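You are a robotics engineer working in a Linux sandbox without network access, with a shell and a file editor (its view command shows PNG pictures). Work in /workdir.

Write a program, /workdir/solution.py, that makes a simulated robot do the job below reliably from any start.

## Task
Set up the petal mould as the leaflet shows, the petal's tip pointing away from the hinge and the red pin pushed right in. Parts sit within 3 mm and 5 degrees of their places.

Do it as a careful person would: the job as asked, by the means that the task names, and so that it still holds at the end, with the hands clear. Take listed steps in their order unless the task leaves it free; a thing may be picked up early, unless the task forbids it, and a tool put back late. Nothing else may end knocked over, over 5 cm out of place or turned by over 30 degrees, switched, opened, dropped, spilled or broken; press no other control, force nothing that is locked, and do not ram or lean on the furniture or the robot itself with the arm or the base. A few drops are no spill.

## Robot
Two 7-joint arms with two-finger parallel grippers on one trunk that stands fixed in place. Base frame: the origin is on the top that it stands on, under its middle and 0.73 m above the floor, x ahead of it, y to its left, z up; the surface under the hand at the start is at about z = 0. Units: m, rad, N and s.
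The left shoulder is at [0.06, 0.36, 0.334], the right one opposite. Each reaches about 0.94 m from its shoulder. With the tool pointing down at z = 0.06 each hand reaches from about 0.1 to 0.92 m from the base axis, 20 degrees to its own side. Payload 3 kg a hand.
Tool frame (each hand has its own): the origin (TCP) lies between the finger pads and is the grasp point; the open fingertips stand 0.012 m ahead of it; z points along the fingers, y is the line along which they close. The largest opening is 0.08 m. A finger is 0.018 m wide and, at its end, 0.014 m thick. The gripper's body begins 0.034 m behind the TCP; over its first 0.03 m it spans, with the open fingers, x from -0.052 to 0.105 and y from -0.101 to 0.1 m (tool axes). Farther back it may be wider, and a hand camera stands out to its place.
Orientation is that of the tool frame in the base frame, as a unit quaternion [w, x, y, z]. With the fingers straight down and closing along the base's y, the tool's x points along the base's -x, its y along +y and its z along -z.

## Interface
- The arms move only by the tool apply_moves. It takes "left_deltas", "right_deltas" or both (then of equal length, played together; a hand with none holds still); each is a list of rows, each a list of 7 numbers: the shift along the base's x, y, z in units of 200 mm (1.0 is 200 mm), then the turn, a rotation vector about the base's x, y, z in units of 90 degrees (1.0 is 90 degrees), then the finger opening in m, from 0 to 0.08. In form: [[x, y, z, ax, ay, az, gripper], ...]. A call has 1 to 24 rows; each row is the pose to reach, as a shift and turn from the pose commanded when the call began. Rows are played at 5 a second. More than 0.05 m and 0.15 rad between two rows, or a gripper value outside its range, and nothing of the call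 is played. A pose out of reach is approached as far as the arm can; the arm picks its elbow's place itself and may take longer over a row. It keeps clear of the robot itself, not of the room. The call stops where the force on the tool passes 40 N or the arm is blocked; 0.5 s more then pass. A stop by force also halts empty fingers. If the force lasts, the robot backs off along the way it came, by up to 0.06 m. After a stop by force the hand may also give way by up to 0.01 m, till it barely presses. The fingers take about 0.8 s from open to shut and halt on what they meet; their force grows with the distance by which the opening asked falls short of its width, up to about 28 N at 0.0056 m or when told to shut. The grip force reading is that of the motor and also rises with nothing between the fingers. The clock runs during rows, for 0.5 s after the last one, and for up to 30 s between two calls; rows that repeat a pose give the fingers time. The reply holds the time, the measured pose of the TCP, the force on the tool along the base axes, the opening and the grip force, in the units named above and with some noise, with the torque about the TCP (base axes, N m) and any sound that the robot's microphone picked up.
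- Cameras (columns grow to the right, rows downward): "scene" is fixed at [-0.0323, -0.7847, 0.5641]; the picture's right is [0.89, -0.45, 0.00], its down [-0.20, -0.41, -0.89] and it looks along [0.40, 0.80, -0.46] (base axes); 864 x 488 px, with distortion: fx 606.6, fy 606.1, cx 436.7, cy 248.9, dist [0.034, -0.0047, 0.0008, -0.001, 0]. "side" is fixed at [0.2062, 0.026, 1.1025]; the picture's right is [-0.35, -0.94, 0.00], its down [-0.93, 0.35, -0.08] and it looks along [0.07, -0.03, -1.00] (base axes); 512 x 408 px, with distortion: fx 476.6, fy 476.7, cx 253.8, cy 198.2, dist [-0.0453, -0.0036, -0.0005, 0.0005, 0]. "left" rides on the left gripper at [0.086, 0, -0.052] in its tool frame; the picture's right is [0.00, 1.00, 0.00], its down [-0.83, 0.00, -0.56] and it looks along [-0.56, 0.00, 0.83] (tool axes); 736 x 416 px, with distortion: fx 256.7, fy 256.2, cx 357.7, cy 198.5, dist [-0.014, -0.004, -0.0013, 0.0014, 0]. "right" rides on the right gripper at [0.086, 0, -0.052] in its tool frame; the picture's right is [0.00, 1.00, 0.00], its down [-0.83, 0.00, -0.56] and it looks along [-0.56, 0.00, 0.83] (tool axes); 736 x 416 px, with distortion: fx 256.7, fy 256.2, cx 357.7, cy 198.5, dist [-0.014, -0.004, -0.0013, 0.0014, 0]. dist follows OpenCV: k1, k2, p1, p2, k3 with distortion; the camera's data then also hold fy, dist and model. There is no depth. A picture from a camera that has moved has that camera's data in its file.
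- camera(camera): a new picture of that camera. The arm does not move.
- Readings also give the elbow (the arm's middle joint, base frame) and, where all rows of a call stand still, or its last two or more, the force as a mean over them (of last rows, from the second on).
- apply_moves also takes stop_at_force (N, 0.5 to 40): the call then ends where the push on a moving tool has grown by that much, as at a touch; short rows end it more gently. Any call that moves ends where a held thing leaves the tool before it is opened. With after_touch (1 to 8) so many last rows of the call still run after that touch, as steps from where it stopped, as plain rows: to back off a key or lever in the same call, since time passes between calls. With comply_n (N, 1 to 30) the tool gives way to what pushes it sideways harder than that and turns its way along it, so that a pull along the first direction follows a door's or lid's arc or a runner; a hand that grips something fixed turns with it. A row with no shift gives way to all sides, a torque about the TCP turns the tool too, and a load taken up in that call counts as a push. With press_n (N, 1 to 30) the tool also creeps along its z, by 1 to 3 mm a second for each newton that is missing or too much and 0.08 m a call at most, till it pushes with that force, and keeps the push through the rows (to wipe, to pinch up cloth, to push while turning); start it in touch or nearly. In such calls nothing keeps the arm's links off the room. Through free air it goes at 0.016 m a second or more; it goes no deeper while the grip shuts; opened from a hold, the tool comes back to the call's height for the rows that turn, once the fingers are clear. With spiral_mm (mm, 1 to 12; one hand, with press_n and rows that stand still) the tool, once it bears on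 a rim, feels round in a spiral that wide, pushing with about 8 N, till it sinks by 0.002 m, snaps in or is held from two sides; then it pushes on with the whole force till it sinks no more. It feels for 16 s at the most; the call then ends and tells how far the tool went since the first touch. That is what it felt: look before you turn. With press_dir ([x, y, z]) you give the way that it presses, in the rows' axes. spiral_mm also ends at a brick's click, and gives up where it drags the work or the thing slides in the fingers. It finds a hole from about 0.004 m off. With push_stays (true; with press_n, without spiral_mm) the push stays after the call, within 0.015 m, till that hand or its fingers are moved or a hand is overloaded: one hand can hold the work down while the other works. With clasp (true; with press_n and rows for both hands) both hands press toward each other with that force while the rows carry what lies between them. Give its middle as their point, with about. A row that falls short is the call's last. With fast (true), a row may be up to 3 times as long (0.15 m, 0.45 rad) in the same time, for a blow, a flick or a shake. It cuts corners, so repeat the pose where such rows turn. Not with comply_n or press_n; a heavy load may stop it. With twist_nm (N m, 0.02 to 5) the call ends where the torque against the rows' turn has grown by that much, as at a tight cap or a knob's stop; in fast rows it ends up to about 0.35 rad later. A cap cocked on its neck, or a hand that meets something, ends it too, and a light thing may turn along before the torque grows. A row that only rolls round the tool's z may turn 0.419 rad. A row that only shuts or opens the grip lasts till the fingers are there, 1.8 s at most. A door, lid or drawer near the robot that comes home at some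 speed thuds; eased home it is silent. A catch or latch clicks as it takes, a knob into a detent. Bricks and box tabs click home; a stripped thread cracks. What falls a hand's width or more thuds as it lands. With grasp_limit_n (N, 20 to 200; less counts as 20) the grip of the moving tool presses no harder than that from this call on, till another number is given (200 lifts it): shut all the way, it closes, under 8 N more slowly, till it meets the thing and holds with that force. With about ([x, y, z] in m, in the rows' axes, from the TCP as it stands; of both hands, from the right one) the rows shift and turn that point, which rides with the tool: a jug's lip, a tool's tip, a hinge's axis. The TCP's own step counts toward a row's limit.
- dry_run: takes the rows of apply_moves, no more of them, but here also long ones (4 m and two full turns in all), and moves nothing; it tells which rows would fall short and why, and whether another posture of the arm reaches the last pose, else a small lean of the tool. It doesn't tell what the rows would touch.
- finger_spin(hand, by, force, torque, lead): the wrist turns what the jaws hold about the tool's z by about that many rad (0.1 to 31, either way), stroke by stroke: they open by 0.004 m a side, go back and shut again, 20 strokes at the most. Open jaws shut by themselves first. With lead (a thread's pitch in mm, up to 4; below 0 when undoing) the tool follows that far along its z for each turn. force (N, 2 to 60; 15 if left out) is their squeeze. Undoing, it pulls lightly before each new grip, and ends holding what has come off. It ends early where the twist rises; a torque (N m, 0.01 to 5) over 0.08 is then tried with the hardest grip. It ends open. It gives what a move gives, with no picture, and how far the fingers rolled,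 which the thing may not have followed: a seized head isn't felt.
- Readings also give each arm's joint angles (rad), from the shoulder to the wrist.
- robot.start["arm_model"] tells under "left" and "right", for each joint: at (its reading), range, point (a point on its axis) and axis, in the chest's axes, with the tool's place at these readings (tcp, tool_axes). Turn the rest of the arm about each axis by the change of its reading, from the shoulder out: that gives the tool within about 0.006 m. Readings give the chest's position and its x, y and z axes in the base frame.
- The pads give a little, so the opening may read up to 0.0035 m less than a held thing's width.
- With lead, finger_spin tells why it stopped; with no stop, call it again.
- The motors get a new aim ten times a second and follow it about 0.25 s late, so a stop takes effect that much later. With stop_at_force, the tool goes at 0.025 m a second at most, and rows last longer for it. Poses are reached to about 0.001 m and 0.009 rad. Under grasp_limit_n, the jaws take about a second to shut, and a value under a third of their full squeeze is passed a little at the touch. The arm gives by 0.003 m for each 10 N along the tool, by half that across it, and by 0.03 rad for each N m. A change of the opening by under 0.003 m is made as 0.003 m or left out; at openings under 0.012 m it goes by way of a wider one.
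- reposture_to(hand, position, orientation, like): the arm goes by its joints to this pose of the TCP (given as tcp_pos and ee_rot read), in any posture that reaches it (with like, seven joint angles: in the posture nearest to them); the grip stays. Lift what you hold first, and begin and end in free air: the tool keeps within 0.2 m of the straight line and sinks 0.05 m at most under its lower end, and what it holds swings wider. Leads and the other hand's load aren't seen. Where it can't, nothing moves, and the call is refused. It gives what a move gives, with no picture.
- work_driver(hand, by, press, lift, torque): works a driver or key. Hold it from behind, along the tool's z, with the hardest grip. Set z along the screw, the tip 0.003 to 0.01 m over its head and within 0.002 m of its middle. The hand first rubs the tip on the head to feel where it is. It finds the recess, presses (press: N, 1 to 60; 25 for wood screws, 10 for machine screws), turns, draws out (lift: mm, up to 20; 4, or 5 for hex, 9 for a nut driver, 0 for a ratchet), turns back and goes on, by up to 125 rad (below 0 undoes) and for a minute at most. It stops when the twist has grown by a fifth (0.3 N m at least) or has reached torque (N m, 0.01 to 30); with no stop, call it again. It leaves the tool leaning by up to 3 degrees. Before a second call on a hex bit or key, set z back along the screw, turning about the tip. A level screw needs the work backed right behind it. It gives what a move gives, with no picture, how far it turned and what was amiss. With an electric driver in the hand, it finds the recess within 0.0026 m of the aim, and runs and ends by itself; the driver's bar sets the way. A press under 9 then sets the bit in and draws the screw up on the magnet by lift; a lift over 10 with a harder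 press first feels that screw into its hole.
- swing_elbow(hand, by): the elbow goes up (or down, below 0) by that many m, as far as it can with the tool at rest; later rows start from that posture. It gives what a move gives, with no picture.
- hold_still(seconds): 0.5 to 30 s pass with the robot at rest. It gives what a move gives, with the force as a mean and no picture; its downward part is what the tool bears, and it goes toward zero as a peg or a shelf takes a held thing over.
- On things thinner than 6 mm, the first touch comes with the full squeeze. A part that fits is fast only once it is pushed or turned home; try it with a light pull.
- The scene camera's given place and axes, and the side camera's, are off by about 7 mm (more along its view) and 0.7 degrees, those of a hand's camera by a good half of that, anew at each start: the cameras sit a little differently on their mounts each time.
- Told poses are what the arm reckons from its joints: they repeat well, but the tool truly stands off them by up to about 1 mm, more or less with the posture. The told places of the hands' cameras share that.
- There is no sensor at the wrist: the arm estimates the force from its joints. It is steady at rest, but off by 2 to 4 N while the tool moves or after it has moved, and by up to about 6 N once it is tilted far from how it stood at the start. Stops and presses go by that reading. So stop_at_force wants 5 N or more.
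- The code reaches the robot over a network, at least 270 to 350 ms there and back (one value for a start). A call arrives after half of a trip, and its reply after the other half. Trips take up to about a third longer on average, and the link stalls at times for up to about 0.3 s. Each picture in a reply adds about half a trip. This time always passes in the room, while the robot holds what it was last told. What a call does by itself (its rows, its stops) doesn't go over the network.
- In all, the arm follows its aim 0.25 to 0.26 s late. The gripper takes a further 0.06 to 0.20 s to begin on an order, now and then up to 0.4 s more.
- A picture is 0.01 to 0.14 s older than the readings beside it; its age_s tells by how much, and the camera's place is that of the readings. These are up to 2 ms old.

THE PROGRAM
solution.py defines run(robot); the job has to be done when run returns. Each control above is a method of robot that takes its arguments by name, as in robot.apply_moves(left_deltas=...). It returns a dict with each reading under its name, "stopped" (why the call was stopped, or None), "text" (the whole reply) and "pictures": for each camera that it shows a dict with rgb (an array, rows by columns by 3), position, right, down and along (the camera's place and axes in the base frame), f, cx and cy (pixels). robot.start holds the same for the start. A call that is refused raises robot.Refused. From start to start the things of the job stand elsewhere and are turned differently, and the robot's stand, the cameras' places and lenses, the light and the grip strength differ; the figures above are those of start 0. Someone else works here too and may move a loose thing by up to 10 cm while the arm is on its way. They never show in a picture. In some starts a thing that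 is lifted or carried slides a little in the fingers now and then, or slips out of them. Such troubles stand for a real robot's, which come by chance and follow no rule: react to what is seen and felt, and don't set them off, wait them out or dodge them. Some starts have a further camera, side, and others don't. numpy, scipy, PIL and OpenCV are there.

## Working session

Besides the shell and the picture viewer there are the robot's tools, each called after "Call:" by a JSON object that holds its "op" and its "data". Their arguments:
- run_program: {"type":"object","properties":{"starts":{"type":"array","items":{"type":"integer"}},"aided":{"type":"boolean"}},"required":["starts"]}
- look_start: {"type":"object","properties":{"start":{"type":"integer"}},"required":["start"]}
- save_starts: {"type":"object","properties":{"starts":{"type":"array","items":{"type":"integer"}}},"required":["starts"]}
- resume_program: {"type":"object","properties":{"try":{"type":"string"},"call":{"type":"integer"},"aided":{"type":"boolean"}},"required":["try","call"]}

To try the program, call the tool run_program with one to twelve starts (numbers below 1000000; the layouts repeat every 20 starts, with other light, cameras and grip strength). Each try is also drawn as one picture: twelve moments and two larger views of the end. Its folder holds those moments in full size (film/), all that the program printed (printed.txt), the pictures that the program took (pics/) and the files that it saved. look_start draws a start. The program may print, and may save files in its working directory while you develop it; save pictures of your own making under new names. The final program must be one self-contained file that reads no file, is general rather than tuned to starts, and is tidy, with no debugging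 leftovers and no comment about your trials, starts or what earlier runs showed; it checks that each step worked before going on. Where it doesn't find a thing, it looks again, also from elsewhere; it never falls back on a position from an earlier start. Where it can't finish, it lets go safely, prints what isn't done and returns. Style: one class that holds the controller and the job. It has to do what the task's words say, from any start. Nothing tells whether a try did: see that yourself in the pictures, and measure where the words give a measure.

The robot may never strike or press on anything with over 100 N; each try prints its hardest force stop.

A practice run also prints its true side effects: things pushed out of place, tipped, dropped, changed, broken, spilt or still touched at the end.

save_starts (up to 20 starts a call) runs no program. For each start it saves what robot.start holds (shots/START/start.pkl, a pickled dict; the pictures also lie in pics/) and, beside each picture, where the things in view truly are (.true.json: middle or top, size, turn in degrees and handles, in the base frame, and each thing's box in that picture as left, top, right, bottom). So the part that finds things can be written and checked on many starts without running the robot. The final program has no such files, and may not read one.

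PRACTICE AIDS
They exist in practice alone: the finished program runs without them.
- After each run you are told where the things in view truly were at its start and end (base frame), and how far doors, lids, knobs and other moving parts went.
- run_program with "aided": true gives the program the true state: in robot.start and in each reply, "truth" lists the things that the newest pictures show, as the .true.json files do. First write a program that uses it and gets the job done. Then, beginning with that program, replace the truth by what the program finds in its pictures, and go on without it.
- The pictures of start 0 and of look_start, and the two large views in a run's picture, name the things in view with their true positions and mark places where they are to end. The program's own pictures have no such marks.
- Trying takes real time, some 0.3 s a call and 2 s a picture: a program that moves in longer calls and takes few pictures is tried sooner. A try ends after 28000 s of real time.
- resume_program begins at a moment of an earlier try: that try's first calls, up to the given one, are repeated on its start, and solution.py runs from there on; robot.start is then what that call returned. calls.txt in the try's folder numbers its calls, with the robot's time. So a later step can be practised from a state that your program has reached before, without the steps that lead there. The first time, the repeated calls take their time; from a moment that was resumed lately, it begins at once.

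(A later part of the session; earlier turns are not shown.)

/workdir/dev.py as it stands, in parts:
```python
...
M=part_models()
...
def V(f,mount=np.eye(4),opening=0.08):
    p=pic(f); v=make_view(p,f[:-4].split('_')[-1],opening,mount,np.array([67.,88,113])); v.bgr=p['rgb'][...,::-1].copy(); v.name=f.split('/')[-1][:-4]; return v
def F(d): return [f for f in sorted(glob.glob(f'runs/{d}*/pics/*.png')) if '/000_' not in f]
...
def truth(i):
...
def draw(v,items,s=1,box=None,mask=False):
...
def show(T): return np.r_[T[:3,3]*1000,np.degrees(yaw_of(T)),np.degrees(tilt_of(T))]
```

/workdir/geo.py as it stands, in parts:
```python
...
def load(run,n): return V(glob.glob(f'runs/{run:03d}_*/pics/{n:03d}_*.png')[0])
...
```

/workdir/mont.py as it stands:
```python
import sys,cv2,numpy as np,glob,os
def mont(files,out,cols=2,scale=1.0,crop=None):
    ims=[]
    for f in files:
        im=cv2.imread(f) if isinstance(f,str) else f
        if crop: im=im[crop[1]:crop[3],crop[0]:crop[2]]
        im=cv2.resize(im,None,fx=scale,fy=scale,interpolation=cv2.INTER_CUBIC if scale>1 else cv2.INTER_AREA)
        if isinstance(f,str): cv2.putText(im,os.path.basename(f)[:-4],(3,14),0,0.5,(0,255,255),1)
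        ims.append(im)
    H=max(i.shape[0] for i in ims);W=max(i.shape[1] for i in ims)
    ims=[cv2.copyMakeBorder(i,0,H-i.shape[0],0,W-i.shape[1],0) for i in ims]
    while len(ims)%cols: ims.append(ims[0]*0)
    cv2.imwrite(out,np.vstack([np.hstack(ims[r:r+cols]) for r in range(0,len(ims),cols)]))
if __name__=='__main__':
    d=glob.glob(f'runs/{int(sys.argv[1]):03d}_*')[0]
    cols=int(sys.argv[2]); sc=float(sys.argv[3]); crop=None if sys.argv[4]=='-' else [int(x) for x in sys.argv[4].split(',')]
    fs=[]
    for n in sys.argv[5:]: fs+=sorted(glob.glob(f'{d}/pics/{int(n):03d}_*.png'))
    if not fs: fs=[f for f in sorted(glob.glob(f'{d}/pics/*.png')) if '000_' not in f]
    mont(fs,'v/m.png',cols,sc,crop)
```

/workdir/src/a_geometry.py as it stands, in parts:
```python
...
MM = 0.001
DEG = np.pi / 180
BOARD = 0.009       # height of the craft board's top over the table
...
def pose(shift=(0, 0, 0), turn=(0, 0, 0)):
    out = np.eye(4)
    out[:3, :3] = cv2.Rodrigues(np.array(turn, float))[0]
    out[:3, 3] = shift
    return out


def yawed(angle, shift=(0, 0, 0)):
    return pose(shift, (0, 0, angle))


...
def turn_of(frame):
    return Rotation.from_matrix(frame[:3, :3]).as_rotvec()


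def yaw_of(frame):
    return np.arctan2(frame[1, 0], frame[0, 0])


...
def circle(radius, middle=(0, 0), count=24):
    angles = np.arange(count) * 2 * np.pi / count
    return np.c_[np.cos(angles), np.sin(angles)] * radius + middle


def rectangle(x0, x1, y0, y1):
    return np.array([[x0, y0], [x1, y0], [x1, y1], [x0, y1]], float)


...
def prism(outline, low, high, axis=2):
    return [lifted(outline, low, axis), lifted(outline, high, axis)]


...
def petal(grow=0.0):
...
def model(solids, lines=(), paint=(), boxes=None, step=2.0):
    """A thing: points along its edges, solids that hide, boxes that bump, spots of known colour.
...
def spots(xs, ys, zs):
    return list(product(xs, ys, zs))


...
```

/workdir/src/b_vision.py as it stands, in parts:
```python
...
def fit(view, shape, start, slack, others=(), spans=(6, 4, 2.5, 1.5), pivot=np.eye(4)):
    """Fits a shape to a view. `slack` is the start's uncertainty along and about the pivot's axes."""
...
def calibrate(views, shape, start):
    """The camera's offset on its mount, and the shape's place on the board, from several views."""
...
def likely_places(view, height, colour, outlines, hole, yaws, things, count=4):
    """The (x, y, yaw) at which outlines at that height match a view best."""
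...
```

View /workdir/v/m.png

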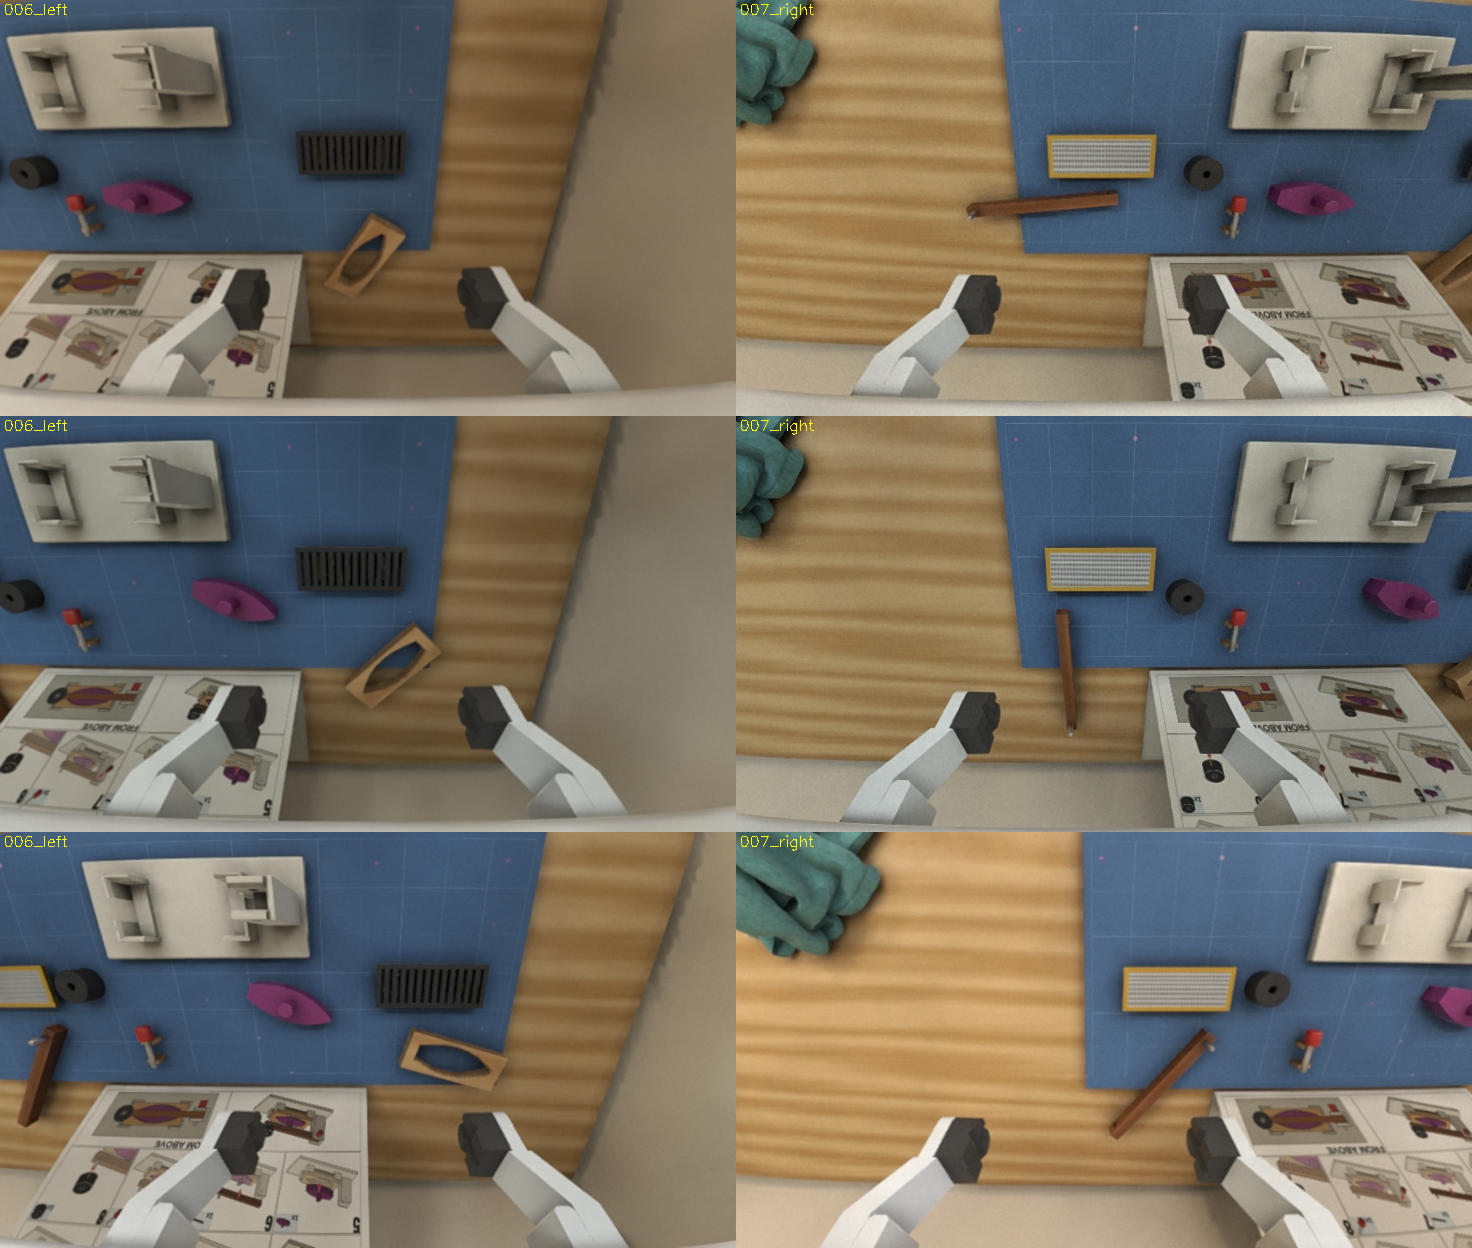

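```bash
cd /workdir && cat > t_find.py <<'EOF'
from dev import *
plate=rectangle(-70,70,-28,28)
S={'base':(14.4,0,'pale',[rectangle(-130,130,-55,55)],False,np.arange(0,180,5)),
'grid':(8,10,'black',[plate],False,np.arange(0,180,6)),
'sieve':(6,10,'bright',[plate],False,np.arange(0,180,6)),
'deckle':(20,0,'beech',[plate,petal(2.2)],True,np.arange(0,360,6)),
'plunger':(24,0,'purple',[petal()],False,np.arange(0,360,8)),
'lever':(20,0,'brown',[rectangle(-106,106,-8,8)],False,np.arange(0,180,3)),
'pin':(0,18,'red',[rectangle(-32,-14,-9,9),rectangle(-14,30,-4,4)],False,np.arange(0,360,12)),
'weight':(25.6,0,'black',[circle(22)],False,[0])}
for st in (0,9,16):
    fs=F(f'005_start{st}'); T=truth(st)
    for hand,idx in (('left',[0,6,7]),('right',[1,2,3])):
        vs=[V(fs[i]) for i in idx]
        mount,base,q=calibrate(vs,M['base'],T['base'])
        v=vs[0]
        print(st,hand,'q',round(q,2),show(base))
        for n,(top,z0,col,out,hole,yaws) in S.items():
            t=time.time()
            pl=likely_places(v,BOARD+(top+z0)*MM,col,out,hole,np.array(yaws)*DEG,[])
            t1=time.time()-t
            s=''
            for x,y,yaw in pl:
                best=None
                for flip in ((0,np.pi) if n in('base','deckle','plunger','lever') else (0,)):
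                    r=fit(v,M[n],yawed(yaw+flip,(x,y,BOARD+z0*MM)),np.r_[6*MM,6*MM,0.5*MM,0.3*DEG,0.3*DEG,6*DEG])
                    if best is None or r.score>best.score: best,oth=r,best
                    else: oth=r
                r=best
                d=np.linalg.norm(r.pose[:2,3]-T[n][:2,3])*1000 if n in T else -1
                s+=f" | d{d:.0f} yaw{(np.degrees(yaw_of(r.pose)-yaw_of(T[n]))+180)%360-180:.0f} e{r.edges:.2f} c{r.colour:.2f} s{r.share:.2f}"+(f" f{oth.score:.2f}" if oth else '')
            print('  ',n,f'{t1:.1f}/{time.time()-t:.1f}s',s)
EOF
python3 t_find.py
```

```text
0 left q 0.81 [273.61  35.36   9.   -90.05   0.  ]
   base 0.8/1.4s  | d1 yaw-0 e0.79 c1.00 s0.88 f0.61 | d19 yaw-0 e0.43 c0.83 s0.88 f0.33 | d13 yaw180 e0.57 c0.91 s0.73 f0.40 | d53 yaw-0 e0.31 c0.83 s0.90 f0.21
   grid 0.5/0.7s  | d1 yaw-180 e0.87 c1.00 s1.00 | d21 yaw-180 e0.73 c0.86 s1.00 | d21 yaw180 e0.73 c0.86 s1.00 | d41 yaw-180 e0.61 c0.71 s1.00
   sieve 0.5/0.7s  | d516 yaw87 e0.25 c0.53 s0.99 | d618 yaw-125 e0.47 c0.50 s1.00 | d372 yaw-180 e0.27 c0.50 s1.00 | d240 yaw-180 e0.46 c0.39 s1.00
   deckle 1.0/1.6s  | d1 yaw-1 e0.57 c1.00 s1.00 f0.55 | d8 yaw-1 e0.49 c0.97 s1.00 f0.41 | d310 yaw-61 e0.25 c0.00 s1.00 f0.00 | d20 yaw178 e0.44 c0.62 s1.00 f0.27
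   plunger 1.0/1.4s  | d17 yaw2 e0.34 c1.00 s1.00 f0.20 | d1 yaw-0 e0.79 c1.00 s0.98 f0.56 | d28 yaw-154 e0.33 c0.67 s1.00 f0.19 | d21 yaw-14 e0.29 c0.67 s0.97 f0.16
   lever 1.2/1.6s  | d778 yaw172 e0.23 c0.78 s0.95 f0.16 | d737 yaw170 e0.24 c0.80 s0.99 f0.15 | d240 yaw172 e0.34 c0.42 s0.96 f0.07 | d800 yaw173 e0.26 c0.79 s0.77 f0.18
   pin 0.8/0.9s  | d2 yaw-5 e0.63 c0.70 s0.98 | d48 yaw-176 e0.37 c0.50 s0.98 | d33 yaw-83 e0.30 c0.25 s0.92 | d35 yaw94 e0.39 c0.78 s0.97
   weight 0.0/0.2s  | d2 yaw-168 e0.83 c1.00 s1.00 | d31 yaw-161 e0.24 c1.00 s1.00 | d393 yaw-160 e0.40 c1.00 s1.00 | d451 yaw-161 e0.24 c0.80 s1.00
0 right q 0.86 [274.41  35.08   9.   -89.99   0.  ]
   base 0.8/1.4s  | d1 yaw0 e0.88 c1.00 s0.78 f0.58 | d25 yaw0 e0.52 c0.83 s0.81 f0.41 | d18 yaw0 e0.56 c0.83 s0.75 f0.36 | d46 yaw0 e0.45 c0.91 s0.68 f0.32
   grid 0.5/0.8s  | d580 yaw-180 e0.72 c0.00 s1.00 | d626 yaw-179 e0.16 c0.07 s1.00 | d248 yaw-180 e0.36 c0.12 s1.00 | d203 yaw-172 e0.33 c0.43 s0.84
   sieve 0.5/0.7s  | d1 yaw-180 e0.94 c1.00 s1.00 | d21 yaw-180 e0.70 c0.86 s1.00 | d23 yaw-180 e0.69 c0.86 s1.00 | d218 yaw90 e0.41 c0.40 s0.86
   deckle 1.0/1.4s  | d617 yaw-58 e0.78 c0.69 s1.00 f0.50 | d591 yaw120 e0.31 c1.00 s1.00 f0.30 | d633 yaw122 e0.66 c0.59 s1.00 f0.37 | d594 yaw-58 e0.57 c0.56 s1.00 f0.22
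   plunger 1.0/1.4s  | d1 yaw-0 e0.81 c1.00 s1.00 f0.63 | d1 yaw-0 e0.83 c1.00 s1.00 f0.49 | d22 yaw171 e0.40 c1.00 s1.00 f0.18 | d20 yaw13 e0.39 c0.67 s0.97 f0.19
   lever 1.2/1.6s  | d1 yaw-1 e0.91 c1.00 s0.99 f0.67 | d17 yaw179 e0.81 c0.76 s0.99 f0.56 | d14 yaw-1 e0.78 c0.75 s0.99 f0.55 | d45 yaw179 e0.68 c0.65 s0.99 f0.41
   pin 0.8/0.9s  | d1 yaw-1 e0.73 c1.00 s0.98 | d29 yaw89 e0.30 c0.75 s0.97 | d33 yaw-96 e0.35 c0.75 s0.97 | d44 yaw171 e0.23 c0.75 s0.98
   weight 0.0/0.2s  | d0 yaw-159 e0.93 c1.00 s1.00 | d322 yaw-161 e0.29 c0.73 s1.00 | d264 yaw-161 e0.45 c0.80 s1.00 | d257 yaw-161 e0.44 c0.71 s1.00
9 left q 0.83 [275.4   35.88   9.   -90.     0.  ]
   base 0.8/1.4s  | d1 yaw-0 e0.82 c1.00 s0.87 f0.63 | d20 yaw-0 e0.44 c0.83 s0.88 f0.34 | d16 yaw180 e0.57 c0.91 s0.72 f0.43 | d53 yaw-0 e0.32 c0.83 s0.90 f0.21
   grid 0.5/0.7s  | d1 yaw-180 e0.87 c1.00 s1.00 | d21 yaw-180 e0.73 c0.86 s1.00 | d20 yaw180 e0.74 c0.86 s1.00 | d46 yaw-179 e0.39 c0.71 s1.00
   sieve 0.5/0.7s  | d373 yaw-180 e0.32 c0.49 s1.00 | d522 yaw98 e0.24 c0.51 s1.00 | d242 yaw-180 e0.47 c0.39 s1.00 | d247 yaw-177 e0.25 c0.46 s1.00
   deckle 1.1/1.5s  | d1 yaw-0 e0.78 c1.00 s1.00 f0.72 | d23 yaw-180 e0.52 c0.79 s1.00 f0.39 | d12 yaw-0 e0.59 c0.89 s1.00 f0.31 | d233 yaw118 e0.27 c0.00 s1.00 f0.00
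   plunger 1.0/1.4s  | d1 yaw-0 e0.89 c1.00 s0.99 f0.54 | d1 yaw-0 e0.89 c1.00 s1.00 f0.55 | d18 yaw12 e0.32 c0.92 s1.00 f0.20 | d314 yaw-150 e0.56 c0.25 s0.95 f0.13
   lever 1.2/1.6s  | d725 yaw86 e0.27 c0.86 s0.94 f0.21 | d200 yaw86 e0.38 c0.41 s0.97 f0.05 | d678 yaw84 e0.26 c0.89 s0.99 f0.18 | d742 yaw87 e0.32 c0.85 s0.81 f0.23
   pin 0.8/0.9s  | d1 yaw-3 e0.68 c0.78 s0.98 | d31 yaw-83 e0.48 c0.25 s0.92 | d45 yaw-179 e0.26 c0.50 s0.98 | d35 yaw94 e0.36 c0.75 s0.97
   weight 0.0/0.2s  | d33 yaw-74 e0.27 c1.00 s1.00 | d463 yaw-74 e0.22 c0.80 s1.00 | d422 yaw-74 e0.43 c0.87 s1.00 | d0 yaw-71 e0.87 c1.00 s0.78
9 right q 0.88 [274.45  35.68   9.   -89.94   0.  ]
   base 0.8/1.4s  | d1 yaw0 e0.89 c1.00 s0.78 f0.59 | d24 yaw-0 e0.53 c0.83 s0.81 f0.44 | d18 yaw0 e0.55 c0.83 s0.75 f0.36 | d44 yaw0 e0.44 c0.91 s0.69 f0.30
   grid 0.5/0.8s  | d580 yaw-180 e0.81 c0.00 s1.00 | d670 yaw90 e0.19 c0.07 s1.00 | d673 yaw90 e0.22 c0.06 s1.00 | d202 yaw-171 e0.35 c0.40 s0.83
   sieve 0.5/0.7s  | d0 yaw-180 e0.94 c1.00 s1.00 | d23 yaw-180 e0.73 c0.86 s1.00 | d23 yaw-180 e0.71 c0.86 s1.00 | d218 yaw90 e0.43 c0.45 s0.83
   deckle 1.0/1.4s  | d656 yaw135 e0.76 c0.69 s1.00 f0.52 | d672 yaw-45 e0.66 c0.60 s1.00 f0.29 | d203 yaw-42 e0.35 c0.36 s1.00 f0.12 | d635 yaw135 e0.59 c0.40 s1.00 f0.23
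   plunger 1.0/1.4s  | d0 yaw-0 e0.85 c1.00 s0.98 f0.57 | d27 yaw-169 e0.35 c1.00 s1.00 f0.29 | d45 yaw9 e0.18 c0.67 s1.00 f0.11 | d29 yaw-1 e0.32 c0.58 s0.97 f0.15
   lever 1.2/1.5s  | d6 yaw0 e0.74 c1.00 s0.99 f0.57 | d24 yaw-179 e0.76 c0.85 s1.00 f0.48 | d9 yaw1 e0.74 c0.77 s0.99 f0.49 | d51 yaw-179 e0.75 c0.67 s1.00 f0.40
   pin 0.8/0.9s  | d0 yaw-1 e0.73 c1.00 s0.98 | d32 yaw-96 e0.36 c0.50 s0.97 | d46 yaw172 e0.26 c0.75 s0.98 | d27 yaw83 e0.29 c0.75 s0.96
   weight 0.0/0.2s  | d0 yaw-74 e0.95 c1.00 s1.00 | d304 yaw-74 e0.30 c0.74 s1.00 | d291 yaw-74 e0.43 c0.79 s1.00 | d285 yaw-74 e0.48 c0.70 s1.00
16 left q 0.85 [274.07 134.54   9.   -90.01   0.  ]
   base 0.9/1.5s  | d1 yaw0 e0.81 c1.00 s0.93 f0.49 | d23 yaw0 e0.41 c0.83 s0.94 f0.29 | d18 yaw0 e0.47 c0.83 s0.91 f0.38 | d41 yaw180 e0.35 c0.83 s0.85 f0.24
   grid 0.5/0.7s  | d1 yaw180 e0.90 c1.00 s1.00 | d20 yaw180 e0.78 c0.86 s1.00 | d28 yaw-180 e0.51 c0.86 s1.00 | d41 yaw180 e0.65 c0.71 s1.00
   sieve 0.5/0.8s  | d632 yaw163 e0.49 c0.50 s1.00 | d462 yaw-180 e0.47 c0.61 s1.00 | d367 yaw180 e0.32 c0.50 s1.00 | d380 yaw177 e0.26 c0.47 s1.00
   deckle 1.1/1.5s  | d1 yaw0 e0.82 c1.00 s1.00 f0.76 | d18 yaw-180 e0.56 c0.60 s1.00 f0.30 | d12 yaw-180 e0.57 c0.90 s1.00 f0.50 | d623 yaw61 e0.41 c0.92 s1.00 f0.36
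   plunger 1.0/1.4s  | d1 yaw0 e0.92 c1.00 s1.00 f0.58 | d11 yaw-180 e0.63 c0.92 s1.00 f0.29 | d15 yaw11 e0.34 c0.83 s1.00 f0.25 | d233 yaw4 e0.62 c0.00 s1.00 f0.00
   lever 1.2/1.6s  | d2 yaw-0 e0.88 c1.00 s0.99 f0.62 | d23 yaw0 e0.68 c0.76 s0.98 f0.46 | d24 yaw180 e0.64 c0.75 s0.96 f0.47 | d47 yaw-0 e0.58 c0.69 s0.98 f0.40
   pin 0.8/0.9s  | d1 yaw-0 e0.76 c1.00 s0.98 | d34 yaw96 e0.32 c0.75 s0.97 | d27 yaw-83 e0.37 c0.75 s0.94 | d43 yaw-171 e0.28 c0.66 s0.97
   weight 0.0/0.2s  | d1 yaw87 e0.89 c1.00 s1.00 | d25 yaw85 e0.30 c1.00 s1.00 | d509 yaw83 e0.43 c0.93 s1.00 | d166 yaw83 e0.35 c0.50 s1.00
16 right q 0.81 [275.18 134.88   9.   -89.97   0.  ]
   base 0.8/1.3s  | d5 yaw0 e0.69 c1.00 s0.43 f0.48 | d29 yaw-0 e0.49 c0.80 s0.53 f0.35 | d52 yaw180 e0.34 c0.80 s0.72 f0.20 | d87 yaw-180 e0.27 c0.67 s0.85 f0.16
   grid 0.5/0.8s  | d581 yaw-180 e0.48 c0.00 s1.00 | d413 yaw180 e0.31 c0.07 s0.98 | d510 yaw-174 e0.21 c0.14 s1.00 | d386 yaw-180 e0.30 c0.00 s1.00
   sieve 0.5/0.7s  | d1 yaw-180 e0.93 c1.00 s1.00 | d24 yaw-180 e0.65 c0.86 s1.00 | d20 yaw180 e0.70 c0.86 s1.00 | d46 yaw-180 e0.58 c0.64 s1.00
   deckle 1.0/1.4s  | d634 yaw-163 e0.72 c0.68 s1.00 f0.49 | d652 yaw-163 e0.55 c0.52 s1.00 f0.24 | d609 yaw17 e0.48 c0.46 s1.00 f0.19 | d411 yaw25 e0.38 c0.30 s0.95 f0.09
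   plunger 1.0/1.4s  | d31 yaw2 e0.32 c1.00 s0.71 f0.30 | d44 yaw-175 e0.20 c0.84 s0.82 f0.10 | d73 yaw170 e0.22 c0.58 s0.96 f0.10 | d262 yaw-172 e0.44 c0.17 s0.96 f0.07
   lever 1.2/1.4s  | d1 yaw0 e0.90 c1.00 s0.99 f0.62 | d18 yaw-0 e0.74 c0.81 s0.99 f0.54 | d17 yaw0 e0.71 c0.76 s0.99 f0.51 | d42 yaw180 e0.65 c0.59 s0.99 f0.38
   pin 0.8/0.9s  | d1 yaw2 e0.71 c0.98 s0.98 | d47 yaw180 e0.24 c0.65 s0.97 | d35 yaw-97 e0.36 c0.75 s0.97 | d24 yaw82 e0.23 c0.75 s0.94
   weight 0.0/0.2s  | d1 yaw87 e0.87 c1.00 s1.00 | d18 yaw82 e0.26 c1.00 s1.00 | d98 yaw83 e0.24 c0.26 s1.00 | d119 yaw83 e0.23 c0.31 s1.00
```

```bash
cd /workdir && cat runs/005_start0/pics/006_left.json; echo; python3 - <<'EOF'
import json,glob,pickle,numpy as np
for i in range(20):
    for f in glob.glob(f'shots/{i}/pics/*scene.true.json'):
        for t in json.load(open(f))['things']:
            if 'leaflet' in t['name']: print(i,t['centre'],t['size'],t['yaw'])
s=pickle.load(open('shots/3/start.pkl','rb'))
print(s.keys()); print({k:(v if k!='rgb' else v.shape) for k,v in s['pictures']['left'].items()}); print(s['left_tcp_pos'],s['left_ee_rot'])
print(s['arm_model']['left'])
EOF
```

```text
{"position": [0.3087, 0.3307, 0.3524], "right": [0.0007, 1.0, -0.0009], "down": [0.9447, -0.0005, 0.3279], "along": [0.3279, -0.0011, -0.9447], "f": 256.7, "cx": 357.7, "cy": 198.5, "fy": 256.2, "dist": [-0.014, -0.004, -0.0013, 0.0014, 0], "model": "radial", "age_s": 0.036}
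0 [0.625, 0.03, 0.133] [0.42, 0.193, 0.265] -90.0
1 [0.625, 0.03, 0.133] [0.42, 0.193, 0.265] -90.0
2 [0.628, 0.001, 0.133] [0.42, 0.193, 0.265] -91.0
3 [0.627, -0.009, 0.133] [0.42, 0.193, 0.265] -90.0
4 [0.625, 0.03, 0.133] [0.42, 0.193, 0.265] -90.0
5 [0.625, 0.03, 0.133] [0.42, 0.193, 0.265] -90.0
6 [0.635, 0.05, 0.133] [0.42, 0.193, 0.265] -89.0
7 [0.625, 0.03, 0.133] [0.42, 0.193, 0.265] -90.0
8 [0.632, 0.118, 0.133] [0.42, 0.193, 0.265] -91.0
9 [0.625, 0.03, 0.133] [0.42, 0.193, 0.265] -90.0
10 [0.625, 0.03, 0.133] [0.42, 0.193, 0.265] -90.0
11 [0.63, 0.005, 0.133] [0.42, 0.193, 0.265] -90.0
12 [0.625, 0.03, 0.133] [0.42, 0.193, 0.265] -90.0
13 [0.631, 0.028, 0.133] [0.42, 0.193, 0.265] -90.0
14 [0.625, 0.03, 0.133] [0.42, 0.193, 0.265] -90.0
15 [0.634, 0.0, 0.133] [0.42, 0.193, 0.265] -91.0
16 [0.625, 0.13, 0.133] [0.42, 0.193, 0.265] -90.0
17 [0.628, 0.051, 0.133] [0.42, 0.193, 0.265] -89.0
18 [0.625, 0.03, 0.133] [0.42, 0.193, 0.265] -90.0
19 [0.625, 0.08, 0.133] [0.42, 0.193, 0.265] -90.0
dict_keys(['stopped', 'text', 'clock', 'left_tcp_pos', 'left_ee_rot', 'left_force', 'left_ft_torque', 'left_gripper_width', 'left_grip_force', 'left_joint angles', 'left_elbow', 'right_tcp_pos', 'right_ee_rot', 'right_force', 'right_ft_torque', 'right_gripper_width', 'right_grip_force', 'right_joint angles', 'right_elbow', 'chest position', 'chest axes', 'pictures', 'arm_model'])
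{'position': array([0.4862, 0.2765, 0.3695]), 'right': array([ 1.3e-03,  1.0e+00, -4.0e-04]), 'down': array([ 0.8265, -0.0009,  0.5629]), 'along': array([ 0.5629, -0.0011, -0.8266]), 'f': 256.7, 'cx': 357.7, 'cy': 198.5, 'fy': 256.2, 'dist': array([-0.014 , -0.004 , -0.0013,  0.0014,  0.    ]), 'model': 'radial', 'age_s': 0.133, 'rgb': (416, 736, 3)}
[0.5719, 0.2753, 0.3187] [0.0, 0.0, 1.0, 0.0]
{'at': [0.08343, -0.06999, 0.07924, 2.18794, 0.00646, 1.02329, 0.15935], 'range': [[-2.86234, 2.86234], [-1.72788, 1.72788], [-2.86234, 2.86234], [0.10472, 3.03687], [-2.86234, 2.86234], [-0.57596, 3.12414], [-3.64774, 2.07694]], 'point': [[0.06, 0.36, 0.0], [0.06, 0.36, 0.0], [0.038, 0.3618, 0.3153], [0.1192, 0.3485, 0.321], [0.4852, 0.2892, 0.1916], [0.4852, 0.2892, 0.1916], [0.5722, 0.2752, 0.0847]], 'axis': [[0.0, 0.0, -1.0], [0.0834, 0.9965, 0.0], [0.0697, -0.0058, -0.9976], [0.1618, 0.9868, 0.0055], [-0.8432, 0.1354, 0.5204], [0.1585, 0.9874, 0.0], [-0.0003, 0.0, 1.0]], 'slides': [False, False, False, False, False, False, False], 'tcp': [0.5722, 0.2752, -0.0153], 'tool_axes': [[-1.0, -0.0001, -0.0003], [-0.0001, 1.0, 0.0], [0.0003, 0.0, -1.0]]}
```

```bash
cd /workdir && cat > t_leaf.py <<'EOF'
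from dev import *
ims=[]
for st in (0,16):
    fs=F(f'005_start{st}'); T=truth(st)
    for hand,idx in (('left',[0,6,7]),('right',[1,2,3])):
        vs=[V(fs[i]) for i in idx]
        mount,base,q=calibrate(vs,M['base'],T['base'])
        v=vs[0]
        sh=model([prism([(0,2),(3,0),(153,260),(150,262)],-210,210,axis=1)],[],[('pale',spots((4,),np.arange(-200,201,40),(9,)))],step=4.0)
        s=yawed(0,(0.5285,T['leaflet'][1,3],0))
        r=fit(v,sh,s,np.r_[10*MM,10*MM,0.1*MM,0.01*DEG,5*DEG,2*DEG])
        print(st,hand,show(r.pose),np.degrees(turn_of(r.pose)),r.edges,r.colour,r.share)
        print(likely_places(v,0.012,'pale',[rectangle(0,20,-210,210)],False,np.arange(-30,31,3)*DEG,[(M['base'],base)]))
        ims.append(draw(v,[(sh,r.pose)]))
mont(ims,'v/m.png',2)
EOF
python3 t_leaf.py
```

```text
0 left [527.86  29.63   0.02  -0.11   1.37] [-0.   -1.37 -0.11] 0.920397487667722 1.0 0.4919908466819222
[(np.float64(0.5225000000000004), np.float64(0.029999999999984817), 0.0), (np.float64(0.5225000000000004), np.float64(0.05249999999998434), 0.0), (np.float64(0.5225000000000004), np.float64(0.007499999999985296), 0.0), (np.float64(0.5150000000000003), np.float64(-0.037500000000013745), 0.0)]
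0 right [529.62  30.23   0.01  -0.06   2.33] [ 0.   -2.33 -0.06] 0.8825703232295244 1.0 0.5011441647597255
[(np.float64(0.5250000000000004), np.float64(0.02749999999998487), 0.0), (np.float64(0.5225000000000004), np.float64(0.047499999999984444), 0.0), (np.float64(0.5225000000000004), np.float64(0.007499999999985296), 0.0), (np.float64(0.5225000000000004), np.float64(0.06999999999998396), 0.0)]
16 left [528.53 129.23   0.02  -0.13   1.13] [-0.   -1.13 -0.13] 0.9114786432766259 1.0 0.5333333333333333
[(np.float64(0.5225000000000004), np.float64(0.12999999999998268), 0.0), (np.float64(0.5225000000000004), np.float64(0.1524999999999822), 0.0), (np.float64(0.5225000000000004), np.float64(0.10749999999998316), 0.0), (np.float64(0.5225000000000004), np.float64(0.08499999999998364), 0.0)]
16 right [529.84 133.27   0.    -0.01   0.07] [ 0.   -0.07 -0.01] 0.9928086627865554 1.0 0.2585812356979405
[(np.float64(0.5250000000000004), np.float64(0.12499999999998279), 0.0), (np.float64(0.5250000000000004), np.float64(0.1474999999999823), 0.0), (np.float64(0.5250000000000004), np.float64(0.10249999999998327), 0.0), (np.float64(0.5250000000000004), np.float64(0.16999999999998183), 0.0)]
```

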